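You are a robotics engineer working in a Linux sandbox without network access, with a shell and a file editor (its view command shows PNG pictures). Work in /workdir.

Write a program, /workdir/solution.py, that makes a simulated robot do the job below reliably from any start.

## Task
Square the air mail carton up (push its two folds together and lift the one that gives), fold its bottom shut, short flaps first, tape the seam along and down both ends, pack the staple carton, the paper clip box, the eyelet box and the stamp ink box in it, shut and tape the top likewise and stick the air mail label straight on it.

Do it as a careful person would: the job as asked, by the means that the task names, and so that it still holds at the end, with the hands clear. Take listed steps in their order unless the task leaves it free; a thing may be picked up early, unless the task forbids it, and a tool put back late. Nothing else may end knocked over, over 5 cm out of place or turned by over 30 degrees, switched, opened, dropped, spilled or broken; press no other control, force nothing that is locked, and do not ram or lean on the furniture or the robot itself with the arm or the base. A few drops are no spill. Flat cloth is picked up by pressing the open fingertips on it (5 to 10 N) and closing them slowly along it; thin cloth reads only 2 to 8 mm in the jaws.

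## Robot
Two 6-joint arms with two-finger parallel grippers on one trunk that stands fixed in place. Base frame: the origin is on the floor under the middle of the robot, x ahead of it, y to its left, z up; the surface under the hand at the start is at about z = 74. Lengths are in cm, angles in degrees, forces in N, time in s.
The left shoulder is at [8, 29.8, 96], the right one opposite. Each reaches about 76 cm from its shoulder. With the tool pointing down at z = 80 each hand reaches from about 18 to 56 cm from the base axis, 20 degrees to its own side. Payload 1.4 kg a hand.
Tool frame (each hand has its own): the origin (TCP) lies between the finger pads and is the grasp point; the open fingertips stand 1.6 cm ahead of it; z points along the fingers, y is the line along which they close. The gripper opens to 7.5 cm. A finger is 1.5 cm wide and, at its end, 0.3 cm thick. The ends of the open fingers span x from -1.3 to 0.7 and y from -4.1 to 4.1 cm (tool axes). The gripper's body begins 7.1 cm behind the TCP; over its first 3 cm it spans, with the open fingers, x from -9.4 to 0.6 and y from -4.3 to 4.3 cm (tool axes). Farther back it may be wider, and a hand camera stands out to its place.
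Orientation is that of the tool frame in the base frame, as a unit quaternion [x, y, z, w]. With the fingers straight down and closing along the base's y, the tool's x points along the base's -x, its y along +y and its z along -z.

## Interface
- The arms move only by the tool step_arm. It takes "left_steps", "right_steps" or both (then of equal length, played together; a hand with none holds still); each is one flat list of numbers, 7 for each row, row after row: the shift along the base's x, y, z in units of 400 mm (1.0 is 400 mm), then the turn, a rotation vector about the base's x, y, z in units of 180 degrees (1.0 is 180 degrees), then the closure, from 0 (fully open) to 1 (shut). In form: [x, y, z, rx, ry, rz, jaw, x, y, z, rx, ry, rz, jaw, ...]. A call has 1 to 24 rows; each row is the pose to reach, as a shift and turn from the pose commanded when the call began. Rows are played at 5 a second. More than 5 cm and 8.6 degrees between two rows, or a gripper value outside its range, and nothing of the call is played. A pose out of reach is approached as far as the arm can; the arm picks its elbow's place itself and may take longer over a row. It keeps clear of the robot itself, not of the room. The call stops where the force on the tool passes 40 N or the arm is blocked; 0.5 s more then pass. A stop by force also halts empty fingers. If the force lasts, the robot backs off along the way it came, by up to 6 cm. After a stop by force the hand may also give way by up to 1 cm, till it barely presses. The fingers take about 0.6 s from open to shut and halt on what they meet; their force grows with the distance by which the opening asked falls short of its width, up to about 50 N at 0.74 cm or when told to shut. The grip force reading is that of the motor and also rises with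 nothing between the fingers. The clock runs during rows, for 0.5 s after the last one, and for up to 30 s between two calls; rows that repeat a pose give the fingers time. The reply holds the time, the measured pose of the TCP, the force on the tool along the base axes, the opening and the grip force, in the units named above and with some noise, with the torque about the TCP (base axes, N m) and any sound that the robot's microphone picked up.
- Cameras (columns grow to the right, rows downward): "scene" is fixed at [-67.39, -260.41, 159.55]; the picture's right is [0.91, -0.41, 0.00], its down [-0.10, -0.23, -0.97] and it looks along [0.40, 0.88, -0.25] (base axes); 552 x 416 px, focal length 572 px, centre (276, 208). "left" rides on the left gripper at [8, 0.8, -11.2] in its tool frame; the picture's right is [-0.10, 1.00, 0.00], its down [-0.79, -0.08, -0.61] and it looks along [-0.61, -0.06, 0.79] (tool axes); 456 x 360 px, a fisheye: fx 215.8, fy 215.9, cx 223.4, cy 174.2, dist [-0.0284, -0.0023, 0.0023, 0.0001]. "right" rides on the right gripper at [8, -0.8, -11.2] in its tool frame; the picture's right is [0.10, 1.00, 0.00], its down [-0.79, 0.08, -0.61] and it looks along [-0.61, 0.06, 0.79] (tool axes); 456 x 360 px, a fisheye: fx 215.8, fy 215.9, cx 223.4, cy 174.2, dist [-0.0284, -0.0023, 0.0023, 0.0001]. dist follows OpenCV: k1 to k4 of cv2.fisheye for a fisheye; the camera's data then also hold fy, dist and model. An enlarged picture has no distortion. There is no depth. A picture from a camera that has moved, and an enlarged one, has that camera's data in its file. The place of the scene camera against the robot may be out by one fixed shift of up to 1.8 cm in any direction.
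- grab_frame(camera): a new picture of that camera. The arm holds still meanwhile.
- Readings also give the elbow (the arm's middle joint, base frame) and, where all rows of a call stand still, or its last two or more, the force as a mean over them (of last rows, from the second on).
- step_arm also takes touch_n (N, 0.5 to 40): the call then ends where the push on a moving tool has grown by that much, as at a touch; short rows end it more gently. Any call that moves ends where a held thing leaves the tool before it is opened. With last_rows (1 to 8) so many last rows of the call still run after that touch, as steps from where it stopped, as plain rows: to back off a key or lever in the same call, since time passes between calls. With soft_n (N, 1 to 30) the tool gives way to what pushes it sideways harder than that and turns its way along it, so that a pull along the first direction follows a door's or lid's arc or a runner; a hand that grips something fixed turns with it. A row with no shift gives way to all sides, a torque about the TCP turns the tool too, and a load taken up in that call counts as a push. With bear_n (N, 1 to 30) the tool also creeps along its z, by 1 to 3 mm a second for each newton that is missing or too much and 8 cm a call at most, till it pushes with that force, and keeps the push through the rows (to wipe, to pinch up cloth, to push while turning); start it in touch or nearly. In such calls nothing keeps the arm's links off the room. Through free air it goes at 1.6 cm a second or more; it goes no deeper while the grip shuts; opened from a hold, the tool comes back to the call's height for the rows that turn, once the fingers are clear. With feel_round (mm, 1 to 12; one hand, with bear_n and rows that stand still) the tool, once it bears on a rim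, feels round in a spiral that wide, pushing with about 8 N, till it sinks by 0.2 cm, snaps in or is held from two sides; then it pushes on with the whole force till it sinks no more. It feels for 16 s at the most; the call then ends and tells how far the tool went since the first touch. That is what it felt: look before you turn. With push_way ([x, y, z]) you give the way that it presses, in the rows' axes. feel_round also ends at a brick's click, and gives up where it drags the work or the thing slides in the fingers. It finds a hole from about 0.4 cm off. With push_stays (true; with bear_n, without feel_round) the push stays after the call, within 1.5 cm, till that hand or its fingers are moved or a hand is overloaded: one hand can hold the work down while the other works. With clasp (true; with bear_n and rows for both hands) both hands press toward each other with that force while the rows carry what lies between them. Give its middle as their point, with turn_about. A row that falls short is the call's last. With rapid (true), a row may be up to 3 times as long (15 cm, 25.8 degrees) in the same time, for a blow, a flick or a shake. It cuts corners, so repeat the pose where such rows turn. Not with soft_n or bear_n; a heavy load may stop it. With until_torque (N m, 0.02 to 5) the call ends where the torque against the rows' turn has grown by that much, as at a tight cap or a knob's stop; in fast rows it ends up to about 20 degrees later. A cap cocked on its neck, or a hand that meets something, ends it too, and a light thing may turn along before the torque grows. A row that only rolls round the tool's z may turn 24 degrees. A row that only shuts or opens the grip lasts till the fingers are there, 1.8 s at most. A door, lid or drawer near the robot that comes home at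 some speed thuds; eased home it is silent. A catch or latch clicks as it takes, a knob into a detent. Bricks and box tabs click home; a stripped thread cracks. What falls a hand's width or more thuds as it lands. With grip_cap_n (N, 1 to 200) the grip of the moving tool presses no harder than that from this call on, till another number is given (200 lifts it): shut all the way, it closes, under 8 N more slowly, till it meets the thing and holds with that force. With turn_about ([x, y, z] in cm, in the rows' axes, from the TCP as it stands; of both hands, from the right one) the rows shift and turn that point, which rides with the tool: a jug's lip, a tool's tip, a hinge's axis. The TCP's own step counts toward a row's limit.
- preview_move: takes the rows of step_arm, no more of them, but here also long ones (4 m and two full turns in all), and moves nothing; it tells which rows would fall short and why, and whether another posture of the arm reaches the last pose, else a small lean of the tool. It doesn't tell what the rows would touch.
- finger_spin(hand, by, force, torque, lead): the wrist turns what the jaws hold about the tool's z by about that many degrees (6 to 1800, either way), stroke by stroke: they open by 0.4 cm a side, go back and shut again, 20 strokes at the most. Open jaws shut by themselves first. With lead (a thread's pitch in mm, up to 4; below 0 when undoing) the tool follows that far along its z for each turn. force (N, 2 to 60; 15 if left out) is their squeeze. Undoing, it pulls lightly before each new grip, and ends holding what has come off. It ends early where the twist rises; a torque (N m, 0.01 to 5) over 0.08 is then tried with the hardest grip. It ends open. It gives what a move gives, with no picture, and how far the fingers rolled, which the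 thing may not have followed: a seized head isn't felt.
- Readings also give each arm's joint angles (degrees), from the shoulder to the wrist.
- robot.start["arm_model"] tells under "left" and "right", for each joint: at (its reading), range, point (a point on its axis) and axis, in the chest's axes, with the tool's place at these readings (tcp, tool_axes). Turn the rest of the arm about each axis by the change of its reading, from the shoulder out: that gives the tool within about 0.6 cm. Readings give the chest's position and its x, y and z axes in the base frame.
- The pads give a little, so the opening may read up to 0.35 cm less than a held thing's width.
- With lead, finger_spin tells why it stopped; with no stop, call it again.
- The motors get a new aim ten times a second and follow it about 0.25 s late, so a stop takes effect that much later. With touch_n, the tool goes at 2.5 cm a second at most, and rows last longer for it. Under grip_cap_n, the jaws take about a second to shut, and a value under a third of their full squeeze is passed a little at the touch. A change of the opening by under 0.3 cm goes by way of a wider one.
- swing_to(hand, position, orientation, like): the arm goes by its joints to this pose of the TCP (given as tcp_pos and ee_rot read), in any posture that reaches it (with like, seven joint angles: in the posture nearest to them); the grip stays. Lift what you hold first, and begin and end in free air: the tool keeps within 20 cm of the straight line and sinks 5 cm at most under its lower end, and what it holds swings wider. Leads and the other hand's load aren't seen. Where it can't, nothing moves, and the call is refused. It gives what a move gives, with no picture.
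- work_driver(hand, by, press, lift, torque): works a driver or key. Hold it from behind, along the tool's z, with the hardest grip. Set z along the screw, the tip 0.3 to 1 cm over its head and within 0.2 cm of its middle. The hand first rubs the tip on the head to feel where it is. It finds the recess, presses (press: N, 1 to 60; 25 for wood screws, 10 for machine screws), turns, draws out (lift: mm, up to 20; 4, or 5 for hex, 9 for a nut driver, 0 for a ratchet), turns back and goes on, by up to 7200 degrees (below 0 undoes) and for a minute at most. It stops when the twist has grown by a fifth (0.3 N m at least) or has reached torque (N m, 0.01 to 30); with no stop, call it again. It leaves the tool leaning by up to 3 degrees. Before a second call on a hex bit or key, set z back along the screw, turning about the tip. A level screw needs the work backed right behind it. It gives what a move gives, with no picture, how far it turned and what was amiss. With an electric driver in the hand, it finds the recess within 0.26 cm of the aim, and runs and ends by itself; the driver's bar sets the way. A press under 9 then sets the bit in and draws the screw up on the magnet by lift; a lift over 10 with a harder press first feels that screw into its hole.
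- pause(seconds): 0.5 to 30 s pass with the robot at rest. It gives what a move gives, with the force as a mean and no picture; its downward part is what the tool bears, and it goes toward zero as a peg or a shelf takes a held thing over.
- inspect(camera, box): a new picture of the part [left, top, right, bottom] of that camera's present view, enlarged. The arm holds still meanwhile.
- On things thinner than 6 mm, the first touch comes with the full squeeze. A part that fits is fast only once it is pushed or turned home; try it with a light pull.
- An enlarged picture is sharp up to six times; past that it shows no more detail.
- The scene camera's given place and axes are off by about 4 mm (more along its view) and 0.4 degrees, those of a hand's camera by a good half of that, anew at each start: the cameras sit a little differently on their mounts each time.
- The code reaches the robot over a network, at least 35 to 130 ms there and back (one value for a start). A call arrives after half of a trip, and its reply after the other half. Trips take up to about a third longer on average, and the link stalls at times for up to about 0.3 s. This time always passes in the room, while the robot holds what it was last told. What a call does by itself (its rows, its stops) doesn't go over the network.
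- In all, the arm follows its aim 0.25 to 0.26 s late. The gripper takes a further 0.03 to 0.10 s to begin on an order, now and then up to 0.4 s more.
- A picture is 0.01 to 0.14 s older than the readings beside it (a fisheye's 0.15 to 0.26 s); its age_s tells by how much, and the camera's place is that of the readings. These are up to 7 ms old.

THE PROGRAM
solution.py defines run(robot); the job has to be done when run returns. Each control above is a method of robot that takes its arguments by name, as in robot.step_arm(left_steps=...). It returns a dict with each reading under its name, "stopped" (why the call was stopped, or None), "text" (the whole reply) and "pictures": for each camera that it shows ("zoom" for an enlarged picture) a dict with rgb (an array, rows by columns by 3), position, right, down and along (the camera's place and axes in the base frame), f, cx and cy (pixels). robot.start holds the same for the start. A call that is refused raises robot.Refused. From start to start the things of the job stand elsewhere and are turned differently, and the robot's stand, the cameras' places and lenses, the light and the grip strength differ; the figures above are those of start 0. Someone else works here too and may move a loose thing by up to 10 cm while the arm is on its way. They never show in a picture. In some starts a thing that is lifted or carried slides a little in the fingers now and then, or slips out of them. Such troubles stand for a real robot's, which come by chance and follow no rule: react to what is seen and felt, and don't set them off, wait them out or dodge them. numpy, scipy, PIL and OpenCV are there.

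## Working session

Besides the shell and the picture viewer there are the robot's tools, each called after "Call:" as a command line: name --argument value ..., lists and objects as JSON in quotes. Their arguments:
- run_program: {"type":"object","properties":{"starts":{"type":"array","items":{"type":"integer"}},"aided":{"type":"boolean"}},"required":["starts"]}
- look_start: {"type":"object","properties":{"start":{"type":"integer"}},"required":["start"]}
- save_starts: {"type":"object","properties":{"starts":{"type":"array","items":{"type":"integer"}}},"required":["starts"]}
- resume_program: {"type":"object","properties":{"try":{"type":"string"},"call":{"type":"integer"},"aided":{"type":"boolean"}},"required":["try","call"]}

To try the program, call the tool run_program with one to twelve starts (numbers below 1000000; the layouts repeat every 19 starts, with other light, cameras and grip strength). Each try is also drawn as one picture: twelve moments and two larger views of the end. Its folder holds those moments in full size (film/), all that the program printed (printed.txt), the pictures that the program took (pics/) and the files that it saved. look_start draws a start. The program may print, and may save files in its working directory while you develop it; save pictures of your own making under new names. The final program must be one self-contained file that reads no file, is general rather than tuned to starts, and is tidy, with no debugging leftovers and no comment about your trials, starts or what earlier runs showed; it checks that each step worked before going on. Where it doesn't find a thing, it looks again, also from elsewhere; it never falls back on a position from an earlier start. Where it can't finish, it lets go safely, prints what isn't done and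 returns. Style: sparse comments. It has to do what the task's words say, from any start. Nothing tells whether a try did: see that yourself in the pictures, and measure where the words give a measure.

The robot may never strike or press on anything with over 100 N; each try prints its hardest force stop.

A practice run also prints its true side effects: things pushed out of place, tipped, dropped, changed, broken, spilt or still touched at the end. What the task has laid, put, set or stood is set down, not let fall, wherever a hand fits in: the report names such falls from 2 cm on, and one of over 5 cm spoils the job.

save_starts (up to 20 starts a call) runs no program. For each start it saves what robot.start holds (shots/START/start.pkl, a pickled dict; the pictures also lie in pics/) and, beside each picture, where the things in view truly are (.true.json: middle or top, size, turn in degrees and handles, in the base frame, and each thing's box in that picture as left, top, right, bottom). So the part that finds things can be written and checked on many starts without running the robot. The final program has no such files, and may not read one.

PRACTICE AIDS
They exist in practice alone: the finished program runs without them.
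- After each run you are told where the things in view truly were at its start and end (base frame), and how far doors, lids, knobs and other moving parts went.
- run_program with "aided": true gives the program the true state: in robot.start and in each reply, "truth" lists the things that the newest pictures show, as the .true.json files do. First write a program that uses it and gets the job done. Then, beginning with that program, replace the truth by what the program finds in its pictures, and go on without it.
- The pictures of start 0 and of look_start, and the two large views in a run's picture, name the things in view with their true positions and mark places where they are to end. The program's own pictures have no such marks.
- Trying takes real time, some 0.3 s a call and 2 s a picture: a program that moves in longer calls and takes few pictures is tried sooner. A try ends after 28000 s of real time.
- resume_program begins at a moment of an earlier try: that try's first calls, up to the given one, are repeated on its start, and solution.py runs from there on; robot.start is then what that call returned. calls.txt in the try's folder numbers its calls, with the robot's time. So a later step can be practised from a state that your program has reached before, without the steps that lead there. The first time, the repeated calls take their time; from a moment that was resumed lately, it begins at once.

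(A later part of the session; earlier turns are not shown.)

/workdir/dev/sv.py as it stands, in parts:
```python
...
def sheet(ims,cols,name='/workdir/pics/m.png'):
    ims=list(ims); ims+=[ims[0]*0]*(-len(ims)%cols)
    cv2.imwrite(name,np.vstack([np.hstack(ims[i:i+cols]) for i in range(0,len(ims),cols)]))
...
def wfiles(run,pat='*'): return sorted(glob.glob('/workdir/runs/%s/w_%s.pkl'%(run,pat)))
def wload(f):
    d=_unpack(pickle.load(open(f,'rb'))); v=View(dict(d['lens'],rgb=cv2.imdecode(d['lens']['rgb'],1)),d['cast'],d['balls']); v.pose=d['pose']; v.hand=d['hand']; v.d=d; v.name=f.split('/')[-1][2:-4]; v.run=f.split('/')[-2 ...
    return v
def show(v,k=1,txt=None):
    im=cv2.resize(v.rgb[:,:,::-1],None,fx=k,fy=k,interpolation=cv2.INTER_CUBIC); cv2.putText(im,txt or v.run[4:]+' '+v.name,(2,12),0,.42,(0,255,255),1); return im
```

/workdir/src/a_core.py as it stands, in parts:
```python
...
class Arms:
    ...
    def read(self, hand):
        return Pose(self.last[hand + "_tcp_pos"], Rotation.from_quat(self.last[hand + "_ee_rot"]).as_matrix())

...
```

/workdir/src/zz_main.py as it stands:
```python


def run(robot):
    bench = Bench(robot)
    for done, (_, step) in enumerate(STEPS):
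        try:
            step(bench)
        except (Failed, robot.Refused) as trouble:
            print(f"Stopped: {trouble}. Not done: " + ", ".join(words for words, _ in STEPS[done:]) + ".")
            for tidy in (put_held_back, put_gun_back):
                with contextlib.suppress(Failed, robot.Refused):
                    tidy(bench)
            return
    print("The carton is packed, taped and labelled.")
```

```bash
cd /workdir && cat > /tmp/t2.py <<'E'
exec(open('/workdir/dev/sv.py').read())
ims=[]
F=wfiles('048_start70','*put_in_l'); print([f[-18:-4] for f in F])
ims=[show(wload(f),.85) for f in F[:8]]
sheet(ims,4)
E
python3 /tmp/t2.py; cat dev/dry.py
```

```text
['w_228_put_in_l', 'w_235_put_in_l', 'w_257_put_in_l', 'w_264_put_in_l', 'w_276_put_in_l', 'w_283_put_in_l', 'w_293_put_in_l', 'w_300_put_in_l']
"""Geometry dry run: perfect arms, vision stubbed. Prints the tightest spots of each step.  dry.py last layouts..."""
import os,sys
os.makedirs('/tmp/dry_start%d'%os.getpid(),exist_ok=True); os.chdir('/tmp/dry_start%d'%os.getpid())
exec(open('/workdir/dev/sv.py').read()); exec(compile(open('/workdir/src/z_dev.py').read(),'z_dev','exec'))
from scipy.spatial.transform import Rotation as Ro
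class Fake:
    class Refused(Exception): pass
    def __init__(s,start): s.start=start; s.s=dict(start,text='',stopped=None); s.n=0; s.t=0
    def step_arm(s,**k):
        for h in HANDS:
            if h+'_steps' in k:
                r=np.array(k[h+'_steps']).reshape(-1,7); n=len(r); assert n<=24
                s.s[h+'_gripper_width']=7.5*(1-r[-1,6]) or HELD[h]
        s.t+=n/5+.6; s.n+=1
        return dict(s.s)
    def pause(s,seconds): s.t+=seconds; s.n+=1; return dict(s.s)
HELD={'left':4.0,'right':2.0}
worst={}
SNAPS.clear()
def dry_move(self,left=None,right=None,**k):
    who=caller().split(':')[0] if not os.environ.get('LINES') else caller()
    trav='travel' in (sys._getframe(1).f_code.co_name,sys._getframe(2).f_code.co_name)
    start=dict(self.want); why=_move(self,left,right,**k); b=BENCH[0]
    paths={h:[w[0] if isinstance(w,tuple) else w for w in (p if isinstance(p,list) else [p])] for h,p in zip(HANDS,(left,right)) if p is not None}
    if trav: paths={h:p[-1:] for h,p in paths.items()}
    obs={**b.room.fixed,**{n:t.boxes() for n,t in b.things.items() if n!='carton'},'robot':FIXTURES}
    def note(what,v,lim):
        if v<lim: worst[who,what]=min(worst.get((who,what),99),v)
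    for i in range(max(map(len,paths.values()))):
        now={h:paths[h][min(i,len(paths[h])-1)] if h in paths else self.want[h] for h in HANDS}
        balls={h:b.room.balls(h,now[h]) for h in HANDS}
        note('arms',apart(*balls.values()),1.5)
        for h in paths:
            if 'carton' in b.things and not who.startswith('put_in'): note(h[0]+'-armcarton',clear_of(balls[h][6:26],b.things['carton'].boxes()),.8)
            note(h[0]+'-margin',margin(h,now[h]),float(os.environ.get('M',10)))
            for n,o in obs.items():
                if who.split(':')[0] in ('take_up','let_go','put_in','draw_near','set_down','open_flat','slide_flat') and (n=='table' or n in b.things and np.linalg.norm(b.things[n].pose@((-21,3,0) if n=='gun' else (0,0,0))-now[h].p)<6 or who.startswith('draw') and n in BOXES): continue
                note(h[0]+'-'+n.split()[0],clear_of(balls[h][6:],np.array(o)),1.5)
    return why
Arms.move=dry_move
Arms.pose=lambda s,h: s.want[h] if hasattr(s,'want') else s.flaws[h].true(s.read(h))
Bench.see,Bench.seek=_see,_seek
class FakeFit:
    sure=True; share=1.0
def locate(thing,spread,views,*a):
    f=FakeFit(); f.thing=thing
    n=sum(len(v.outline(thing.colours,thing.boxes())[0]) for v in views)
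    g=sys._getframe(1)
    while g.f_code.co_name in ('see','seek','hover','<genexpr>'): g=g.f_back
    if n<(60 if len(thing.colours)==12 else 25): worst[g.f_code.co_name,'sees']=min(worst.get((g.f_code.co_name,'sees'),999),n)
    return f
def view(s,h,held=NOTHING):
    r=s.arms.robot; r.t+=.1; r.n+=1; r.pics=getattr(r,'pics',0)+1
    v=copy.copy([w for w in V if w.hand==h][0]); tool=s.arms.want[h]; v.pose=tool@s.mounts[h]
    v.balls=np.vstack([placed(tool,hand_balls(h,round(s.arms.opening[h],1))[6:]+(0,0,0,.6)),np.vstack([arm_balls(OTHER[h],s.arms.want[OTHER[h]],s.arms.opening[OTHER[h]]),held])+(0,0,0,1)])
    return v
Eyes.view=view
holds=lambda bench,hand,width: True
def seek_box(bench,name): pass
def check_flaps(bench,pair):
    bench.look_from(LOOKOUTS[0]); return flaps(bench,pair)
_n=[0]
def in_carton(*a):
    _n[0]+=1; return _n[0]%2==0
seat_in_hand=lambda b,g: g
def taped(b):
    b.look_from(LOOKOUTS[0]); return True
class Fit:
    sure=True; share=1.; count=1
    def __init__(s,t,*a): s.thing=t[0]
_tp=taping_place
def taping_place(b):
    p=_tp(b); INFO.append('tape'+fmt((*p.p[:2],heading(p.R[:,0])),0)); return p
_lp=label_plan
def label_plan(b):
    r=_lp(b); g,_,lid=r; INFO.append('label skew %.0f pitch %.0f hd %.0f'%(heading(g.R[:,2]),-np.degrees(np.arcsin(g.R[2,2])),heading(lid.R[:,0]))); return r
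INFO=[]
if os.path.exists('/workdir/dev/dry_patch.py'): exec(open('/workdir/dev/dry_patch.py').read())
for k in map(int,sys.argv[2:]):
    A,E,V,d,F=load2(k); bot=Fake(d['start']); b=BENCH[0]=Bench(bot); worst.clear(); INFO.clear(); t0=time.process_time()
    for n,(p,s) in F.items(): b.things[n]=(FLAT_CARTON if n=='carton' else KINDS[n]).at(p)
    b.map_table(V[:8]); b.arms.want=dict(HOME); msg=''
    try:
        for words,step in STEPS[1:int(sys.argv[1])+1]: step(b)
    except Failed as e: msg='FAILED %s: %s @%s'%(words,e,[f.name for f in traceback.extract_tb(e.__traceback__)][2:])
    print(k,'near %d spot %.0f'%(b.near,b.spot[0]),'park',fmt((b.gun_park@ROLL)[:2],0),round(heading(b.gun_park.R[:,0])),'t=%.0f n=%d pics=%d cpu=%.0f'%(bot.t,bot.n,bot.pics,time.process_time()-t0),*INFO,msg)
    by={}
    if os.environ.get('FROM'): [worst.pop(k) for k in list(worst) if k[0].split(':')[0] in ('open_flat','slide_flat','fold_short','fold_long') and ('arm' in k[1] or 'feeder' in k[1])]
    for (who,what),v in worst.items(): by.setdefault(who,[]).append('%s %.1f'%(what,v))
    if by: print('    '+'; '.join(w+': '+', '.join(v) for w,v in by.items()),flush=True)
```

View /workdir/pics/m.png

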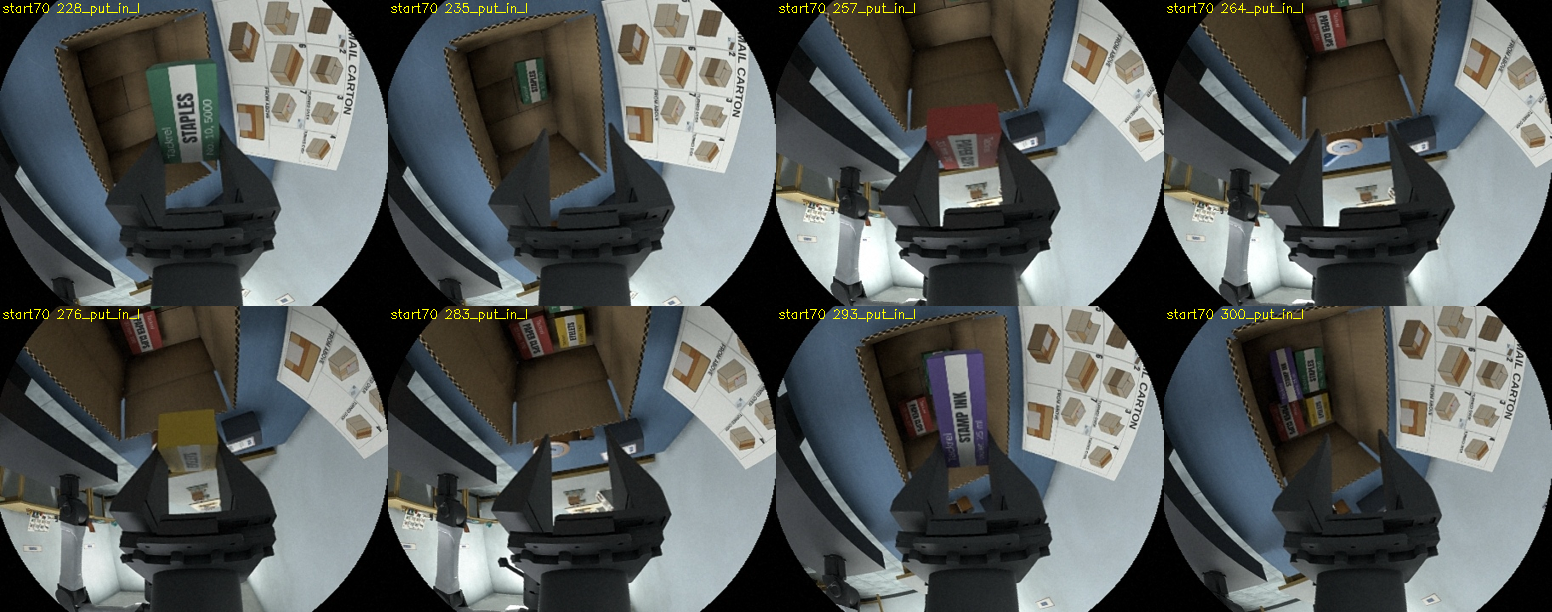

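```bash
cd /workdir && ls && wc -l src/*.py && cat final.sh mk.sh && cat /tmp/sub.py
```

```text
__pycache__
dev
dry.sh
final.sh
lg.sh
mk.sh
mont.py
pics
runs
shots
show.sh
solution.py
src
start0
tools_truth.py
   326 src/a_core.py
   100 src/b_things.py
   174 src/c_room.py
   276 src/d_eyes.py
   120 src/e_bench.py
   260 src/f_carry.py
   232 src/g_carton.py
   108 src/h_fold.py
   142 src/i_tape.py
    68 src/j_pack.py
   133 src/k_label.py
    20 src/y_run.py
   276 src/z_dev.py
    14 src/zz_main.py
  2249 total
#!/bin/bash
cd /workdir; cat src/[a-y]*.py src/zz_main.py > solution.py; python3 -m py_compile solution.py && echo built final
#!/bin/bash
# usage: mk.sh files...  -> solution.py = src/[a-y]*.py + dev aids + the files
cd /workdir; cat src/[a-y]*.py src/z_dev.py "$@" > solution.py; python3 -m py_compile solution.py && echo built
def sub(p,*pairs):
    s=open(p).read()
    for a,b in pairs:
        assert s.count(a)==1,(p,a,s.count(a))
        s=s.replace(a,b)
    open(p,'w').write(s)
def cut(p,a,b,new):
    s=open(p).read(); i=s.index(a); j=s.index(b,i) if b else len(s)
    open(p,'w').write(s[:i]+new+s[j:])
```

```bash
cd /workdir && cat src/a_core.py
```

```text
"""Erect, tape, pack, shut and label an air mail carton with two arms."""
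import contextlib
import copy
import functools
import itertools

import cv2
import numpy as np
from scipy.linalg import block_diag
from scipy.spatial.distance import cdist
from scipy.spatial.transform import Rotation

X, Y, Z = np.eye(3)
HANDS = ("left", "right")
SIDE = {"left": 1.0, "right": -1.0}
OTHER = {"left": "right", "right": "left"}
TABLE = 74.0


class Failed(Exception):
    """A step that did not work and cannot be mended."""


def vec(*a):
    return np.array(a, float)


def unit(v):
    v = np.asarray(v, float)
    return v / np.linalg.norm(v)


def rot(axis, degrees):
    return cv2.Rodrigues(unit(axis) * np.radians(degrees))[0]


def turn(rotation_vector):
    return cv2.Rodrigues(np.radians(rotation_vector))[0]


def rotvec(R):
    return Rotation.from_matrix(R).as_rotvec(degrees=True)


def wrap(angle, period=360.0):
    return (angle + period / 2) % period - period / 2


def heading(v):
    return np.degrees(np.arctan2(v[1], v[0]))


def flat(degrees):
    return vec(np.cos(np.radians(degrees)), np.sin(np.radians(degrees)), 0)


def frame(z, x):
    """Axes with z as given and x as near as possible to the given one."""
    z = unit(z)
    x = unit(x - z * np.dot(x, z))
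    return np.column_stack([x, np.cross(z, x), z])


def down(yaw=0.0, lean=0.0):
    """Fingers down with the camera behind them; a lean lifts the tips toward the yaw."""
    return rot(Z, yaw) @ rot(Y, -lean) @ frame(-Z, -X)


class Pose:
    """A rigid placement: position p and axes R."""

    def __init__(self, p=(0, 0, 0), R=np.eye(3)):
        self.p, self.R = np.array(p, float), np.array(R, float)

    def __matmul__(self, other):
        if isinstance(other, Pose):
            return Pose(self.p + self.R @ other.p, self.R @ other.R)
        return self.p + np.asarray(other, float) @ self.R.T

    def inv(self):
        return Pose(-self.R.T @ self.p, self.R.T)

    def shifted(self, d):
        return Pose(self.p + d, self.R)

    def turned(self, axis, degrees, about=None):
        Q = rot(axis, degrees)
        about = self.p if about is None else np.asarray(about, float)
        return Pose(about + Q @ (self.p - about), Q @ self.R)

    def toward(self, other, t):
        return Pose(self.p + t * (other.p - self.p), turn(t * rotvec(other.R @ self.R.T)) @ self.R)

    def gap(self, other):
        return np.linalg.norm(other.p - self.p), np.linalg.norm(rotvec(other.R @ self.R.T))

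    def near(self, other, distance, angle):
        return max(np.divide(self.gap(other), (distance, angle))) < 1


# ---------------------------------------------------------------- arm model

UPPER, FORE, FORE_BEND = 26.4, np.hypot(24.5, 6.0), np.degrees(np.arctan2(6.0, 24.5))
STIFFNESS = vec(80, 80, 80, 10, 10, 10)
FRICTION = vec(0.27, 0.52, 0.52, 0.4, 0.43, 0.37)
TIP = vec(-0.2, 0, 1.6)
OPEN = 7.5
LIMITS = np.array([[-148, 148], [-88, 118], [22, 175], [-88, 88], [2, 178], [-118, 118]], float)


def joints(hand, pose):
    """The six joint angles for a tool pose, and the arm's spare length."""
    x, _, z = pose.R.T
    wrist = pose.p - 16.63 * z - 4.4 * x - vec(6, 30 * SIDE[hand], 96)
    q1 = heading(wrist)
    out, side = flat(q1), flat(q1 + 90)
    pitch = np.degrees(np.arctan2(-z[2], z @ out))
    swing = np.degrees(np.arcsin(np.clip(z @ side, -1, 1)))
    r = wrist @ out - 2 - 7.4 * np.cos(np.radians(pitch))
    h = wrist[2] + 7.4 * np.sin(np.radians(pitch))
    d = np.hypot(r, h)
    bend = np.degrees(np.arccos(np.clip((d * d - UPPER ** 2 - FORE ** 2) / (2 * UPPER * FORE), -1, 1)))
    q2 = np.degrees(np.arctan2(r, h) - np.arctan2(FORE * np.sin(np.radians(bend)),
                                                  UPPER + FORE * np.cos(np.radians(bend))))
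    q3 = bend + FORE_BEND
    q4 = wrap(pitch - (q2 + q3 - 90))
    rest = rot(Z, q1) @ rot(Y, pitch) @ rot(Z, swing) @ frame(X, -Z)
    roll = heading(rest.T @ x)
    return vec(q1, q2, q3, q4, 90 + swing, roll), UPPER + FORE - d


def chain(hand, q):
    """The tool pose at these joint angles, with each joint's place and axis."""
    base, plane = vec(6, 30 * SIDE[hand], 96), rot(Z, q[0])
    shoulder = base + 2 * plane[:, 0]
    elbow = shoulder + UPPER * (plane @ rot(Y, q[1]))[:, 2]
    knuckle = elbow + FORE * (plane @ rot(Y, q[1] + q[2] - FORE_BEND))[:, 2]
    link = plane @ rot(Y, q[1] + q[2] + q[3] - 90)
    wrist = knuckle + 7.4 * link[:, 0]
    R = link @ rot(Z, q[4] - 90) @ frame(X, -Z) @ rot(Z, q[5])
    places = np.array([base, shoulder, elbow, knuckle, wrist, wrist])
    axes = np.array([Z, plane[:, 1], plane[:, 1], plane[:, 1], link[:, 2], R[:, 2]])
    return Pose(wrist + 16.63 * R[:, 2] + 4.4 * R[:, 0], R), places, axes


def tip(point, R):
    """The tool pose that has the fingertips at the point."""
    return Pose(point - R @ TIP, R)


def margin(hand, pose):
    """How many degrees the pose keeps from the nearest joint stop or from full stretch."""
    q, spare = joints(hand, pose)
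    room = np.minimum(q - LIMITS[:, 0], LIMITS[:, 1] - q)
    room[4] -= 8
    return min(room.min(), 8 * spare)


def twist(place, axis, about):
    """The shift and turn of a point for one degree round an axis through a place."""
    return np.r_[np.radians(np.cross(axis, about - place)), axis]


class Flaws:
    """How far an arm truly is from its readings: joint offsets, its base's shift and tilt, its camera's seat."""

    SPREAD = vec(0.6, 1.0, 0.8, 2.4, 0.9, 2.4, 0.45, 0.5, 0.4, 0.3, 0.5, 0.2, 0.2, 0.25, 0.3, 0.3, 0.3)

    def __init__(self, hand, values=np.zeros(17)):
        self.hand, self.values = hand, values
        self.foot = vec(6, 30 * SIDE[hand], 96)
        usual, places, axes = chain(hand, joints(hand, Pose((38, 22 * SIDE[hand], 84), down()))[0])
        turns = [(p, a) for p, a in zip(places, axes)] + [(self.foot, X), (self.foot, Y)]
        self.made_up = np.array([twist(p, a, usual.p)[:3] for p, a in turns])
        tilt = vec(*values[9:11] + (-0.25 * SIDE[hand], -0.9), 0)
        shift = values[6:9] + (0, 0.4 * SIDE[hand], 0.15) - np.r_[values[:6], tilt[:2]] @ self.made_up
        self.base = Pose(self.foot + shift, turn(tilt)) @ Pose(-self.foot)
        self.seat = Pose(values[11:14], turn(values[14:]))

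    def offsets(self, q):
        pose, places, axes = chain(self.hand, q)
        weight = np.einsum("ij,ij->i", axes, np.cross(pose @ (-3.5, 0, -11) - places, -0.1 * Z))
        return self.values[:6] + weight * (0, 0, 0, 0.45, 1.0, 1.0) + (0, 0.7, 0, 0, 0, 0)

    def true(self, read):
        q = joints(self.hand, read)[0]
        return self.base @ chain(self.hand, q + self.offsets(q))[0]

    def levers(self, tool, camera):
        """How each of the values shifts and turns the camera."""
        _, places, axes = chain(self.hand, joints(self.hand, tool)[0])
        turns = [(p, a) for p, a in zip(places, axes)] + [(self.foot, X), (self.foot, Y)]
        turns = np.array([twist(p, a, camera.p) for p, a in turns]) - np.pad(self.made_up, ((0, 0), (0, 3)))
        return np.vstack([turns[:6], np.eye(3, 6), turns[6:], np.kron(np.eye(2), camera.R.T)]).T

    def command(self, pose, forces, trail):
        """The command under which the soft arm stands at the pose and exerts these (force, tool point) pairs.

        The trail is dragged behind the joints, to tell which way friction acts. At a joint's stop the first
        pair's point keeps its place and the orientation gives way."""
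        pose, point = self.base.inv() @ pose, forces[0][1]
        q = joints(self.hand, pose)[0]
        reached, places, axes = chain(self.hand, q)
        torques = sum(np.einsum("ij,ij->i", axes, np.cross((pose @ at - places) / 100, force)) for force, at in forces)
        q = q - self.offsets(q) + np.degrees(torques / STIFFNESS)
        trail[:] = np.clip(trail, q - 0.5, q + 0.5)
        q = q + 2 * FRICTION * (q - trail)
        goal = chain(self.hand, q)[0] @ point + pose @ point - reached @ point
        for _ in range(10):
            q = np.clip(q, *LIMITS.T)
            reached, places, axes = chain(self.hand, q)
            miss = goal - reached @ point
            if np.linalg.norm(miss) < 0.02:
                break
            levers = np.cross(axes, reached @ point - places) * ((q > LIMITS[:, 0]) & (q < LIMITS[:, 1]))[:, None]
            q = q + np.degrees(levers @ np.linalg.solve(levers.T @ levers + 9 * np.eye(3), miss))
        return reached


class Arms:
    """Moves both arms. A waypoint is a pose, or a pose and the force that the hand is to exert there."""

    def __init__(self, robot):
        self.robot = robot
        self.last = robot.start
        self.flaws = {h: Flaws(h) for h in HANDS}
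        self.want = {h: self.pose(h) for h in HANDS}
        self.told = {h: self.read(h) for h in HANDS}
        self.trail = {h: joints(h, self.read(h))[0] for h in HANDS}
        self.push = {h: np.zeros(3) for h in HANDS}
        self.point = {h: TIP for h in HANDS}
        self.load = {h: (np.zeros(3), TIP) for h in HANDS}
        self.opening = {h: OPEN for h in HANDS}
        self.lost = set()

    def read(self, hand):
        return Pose(self.last[hand + "_tcp_pos"], Rotation.from_quat(self.last[hand + "_ee_rot"]).as_matrix())

    def pose(self, hand):
        return self.flaws[hand].true(self.read(hand))

    def tip(self, hand):
        return self.pose(hand) @ TIP

    def force(self, hand):
        return np.array(self.last.get(hand + "_mean force", self.last[hand + "_force"]))

    def width(self, hand):
        return self.last[hand + "_gripper_width"]

    def wait(self, seconds=0.5):
        self.last = self.robot.pause(seconds=seconds)

    def move(self, left=None, right=None, speed=20.0, spin=40.0, opening=None, hold=0, **options):
        """Go through one waypoint or a list of them a hand; returns why that was cut short, or None."""
        paths = {h: p if isinstance(p, list) else [p] for h, p in zip(HANDS, (left, right)) if p is not None}
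        legs = max(len(p) for p in paths.values())
        for h, p in paths.items():
            p = [w if isinstance(w, tuple) else (w, np.zeros(3)) for w in p]
            paths[h] = [(self.want[h], self.push[h])] + p + p[-1:] * (legs - len(p))
            asked = opening.get(h) if isinstance(opening, dict) else opening
            self.opening[h] = self.opening[h] if asked is None else asked

        def lasts(a, b):
            far, angle = a[0].gap(b[0])
            return max(far / speed, angle / spin, np.linalg.norm(b[1] - a[1]) / (3 * speed), 1e-6)

        ends = np.cumsum([0] + [max(lasts(p[i], p[i + 1]) for p in paths.values()) for i in range(legs)])
        marks = [0.0]
        for end in ends[1:]:
            if end - marks[-1] > 0.12 or end == ends[-1]:
                marks += list(np.linspace(marks[-1], end, max(int(np.ceil((end - marks[-1]) * 5 - 1e-6)), 1) + 1)[1:])
        rows, before = [], self.told
        for t in marks[1:] + marks[-1:] * hold:
            i = int(np.clip(np.searchsorted(ends, t - 1e-9) - 1, 0, legs - 1))
            share = min((t - ends[i]) / (ends[i + 1] - ends[i]), 1.0)
            row = {}
            for h, p in paths.items():
                push = p[i][1] + share * (p[i + 1][1] - p[i][1])
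                row[h] = self.flaws[h].command(p[i][0].toward(p[i + 1][0], share),
                                               [(push, self.point[h]), self.load[h]], self.trail[h])
            parts = max(int(max(np.divide(before[h].gap(row[h]), (4.9, 8.5)))) + 1 for h in row)
            rows += [{h: before[h].toward(row[h], (k + 1) / parts) for h in row} for k in range(parts)]
            before = row
        why = self._play(rows, options)
        for h, p in paths.items():
            self.want[h], self.push[h] = (self.pose(h), np.zeros(3)) if why else p[-1]
        return why

    def _play(self, rows, options):
        size = -(-len(rows) // -(-len(rows) // 24))
        for first in range(0, len(rows), size):
            part = {h: [row[h] for row in rows[first:first + size]] for h in rows[0]}
            steps = {h + "_steps": [float(v) for pose in poses for v in
                                    (*(pose.p - self.told[h].p) / 40, *rotvec(pose.R @ self.told[h].R.T) / 180,
                                     1 - self.opening[h] / OPEN)] for h, poses in part.items()}
            self.last = self.robot.step_arm(**steps, **options)
            short = [h for h in part if any(k.startswith(h + " hand out of reach") for k in self.last)]
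            why = self.last["stopped"] or ("out of reach" if short else None)
            if why:
                self.wait(0.7)
                self.lost.update(part)
                for h in part:
                    self.told[h] = self.flaws[h].command(self.pose(h), [self.load[h]], joints(h, self.read(h))[0])
                return why
            self.told.update({h: poses[-1] for h, poses in part.items()})
        return None

    def regain(self, hand):
        """After a stop the robot's aim is only roughly known; the tool's miss in free air tells the rest."""
        self.wait(0.7)
        pose, want, told = self.pose(hand), self.want[hand], self.told[hand]
        self.told[hand] = Pose(told.p + pose.p - want.p, pose.R @ want.R.T @ told.R)
        if not self.load[hand][0].any():
            self.lost.remove(hand)
        self.go(hand, want, speed=8, hold=1)

    def go(self, hand, path, **options):
        return self.move(**{hand: path}, **options)

    def shift(self, hand, by, **options):
        return self.go(hand, self.want[hand].shifted(by), **options)

    def grip(self, hand, opening, **options):
        self.go(hand, (self.want[hand], self.push[hand]), opening=opening, **options)
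        return self.width(hand)
```

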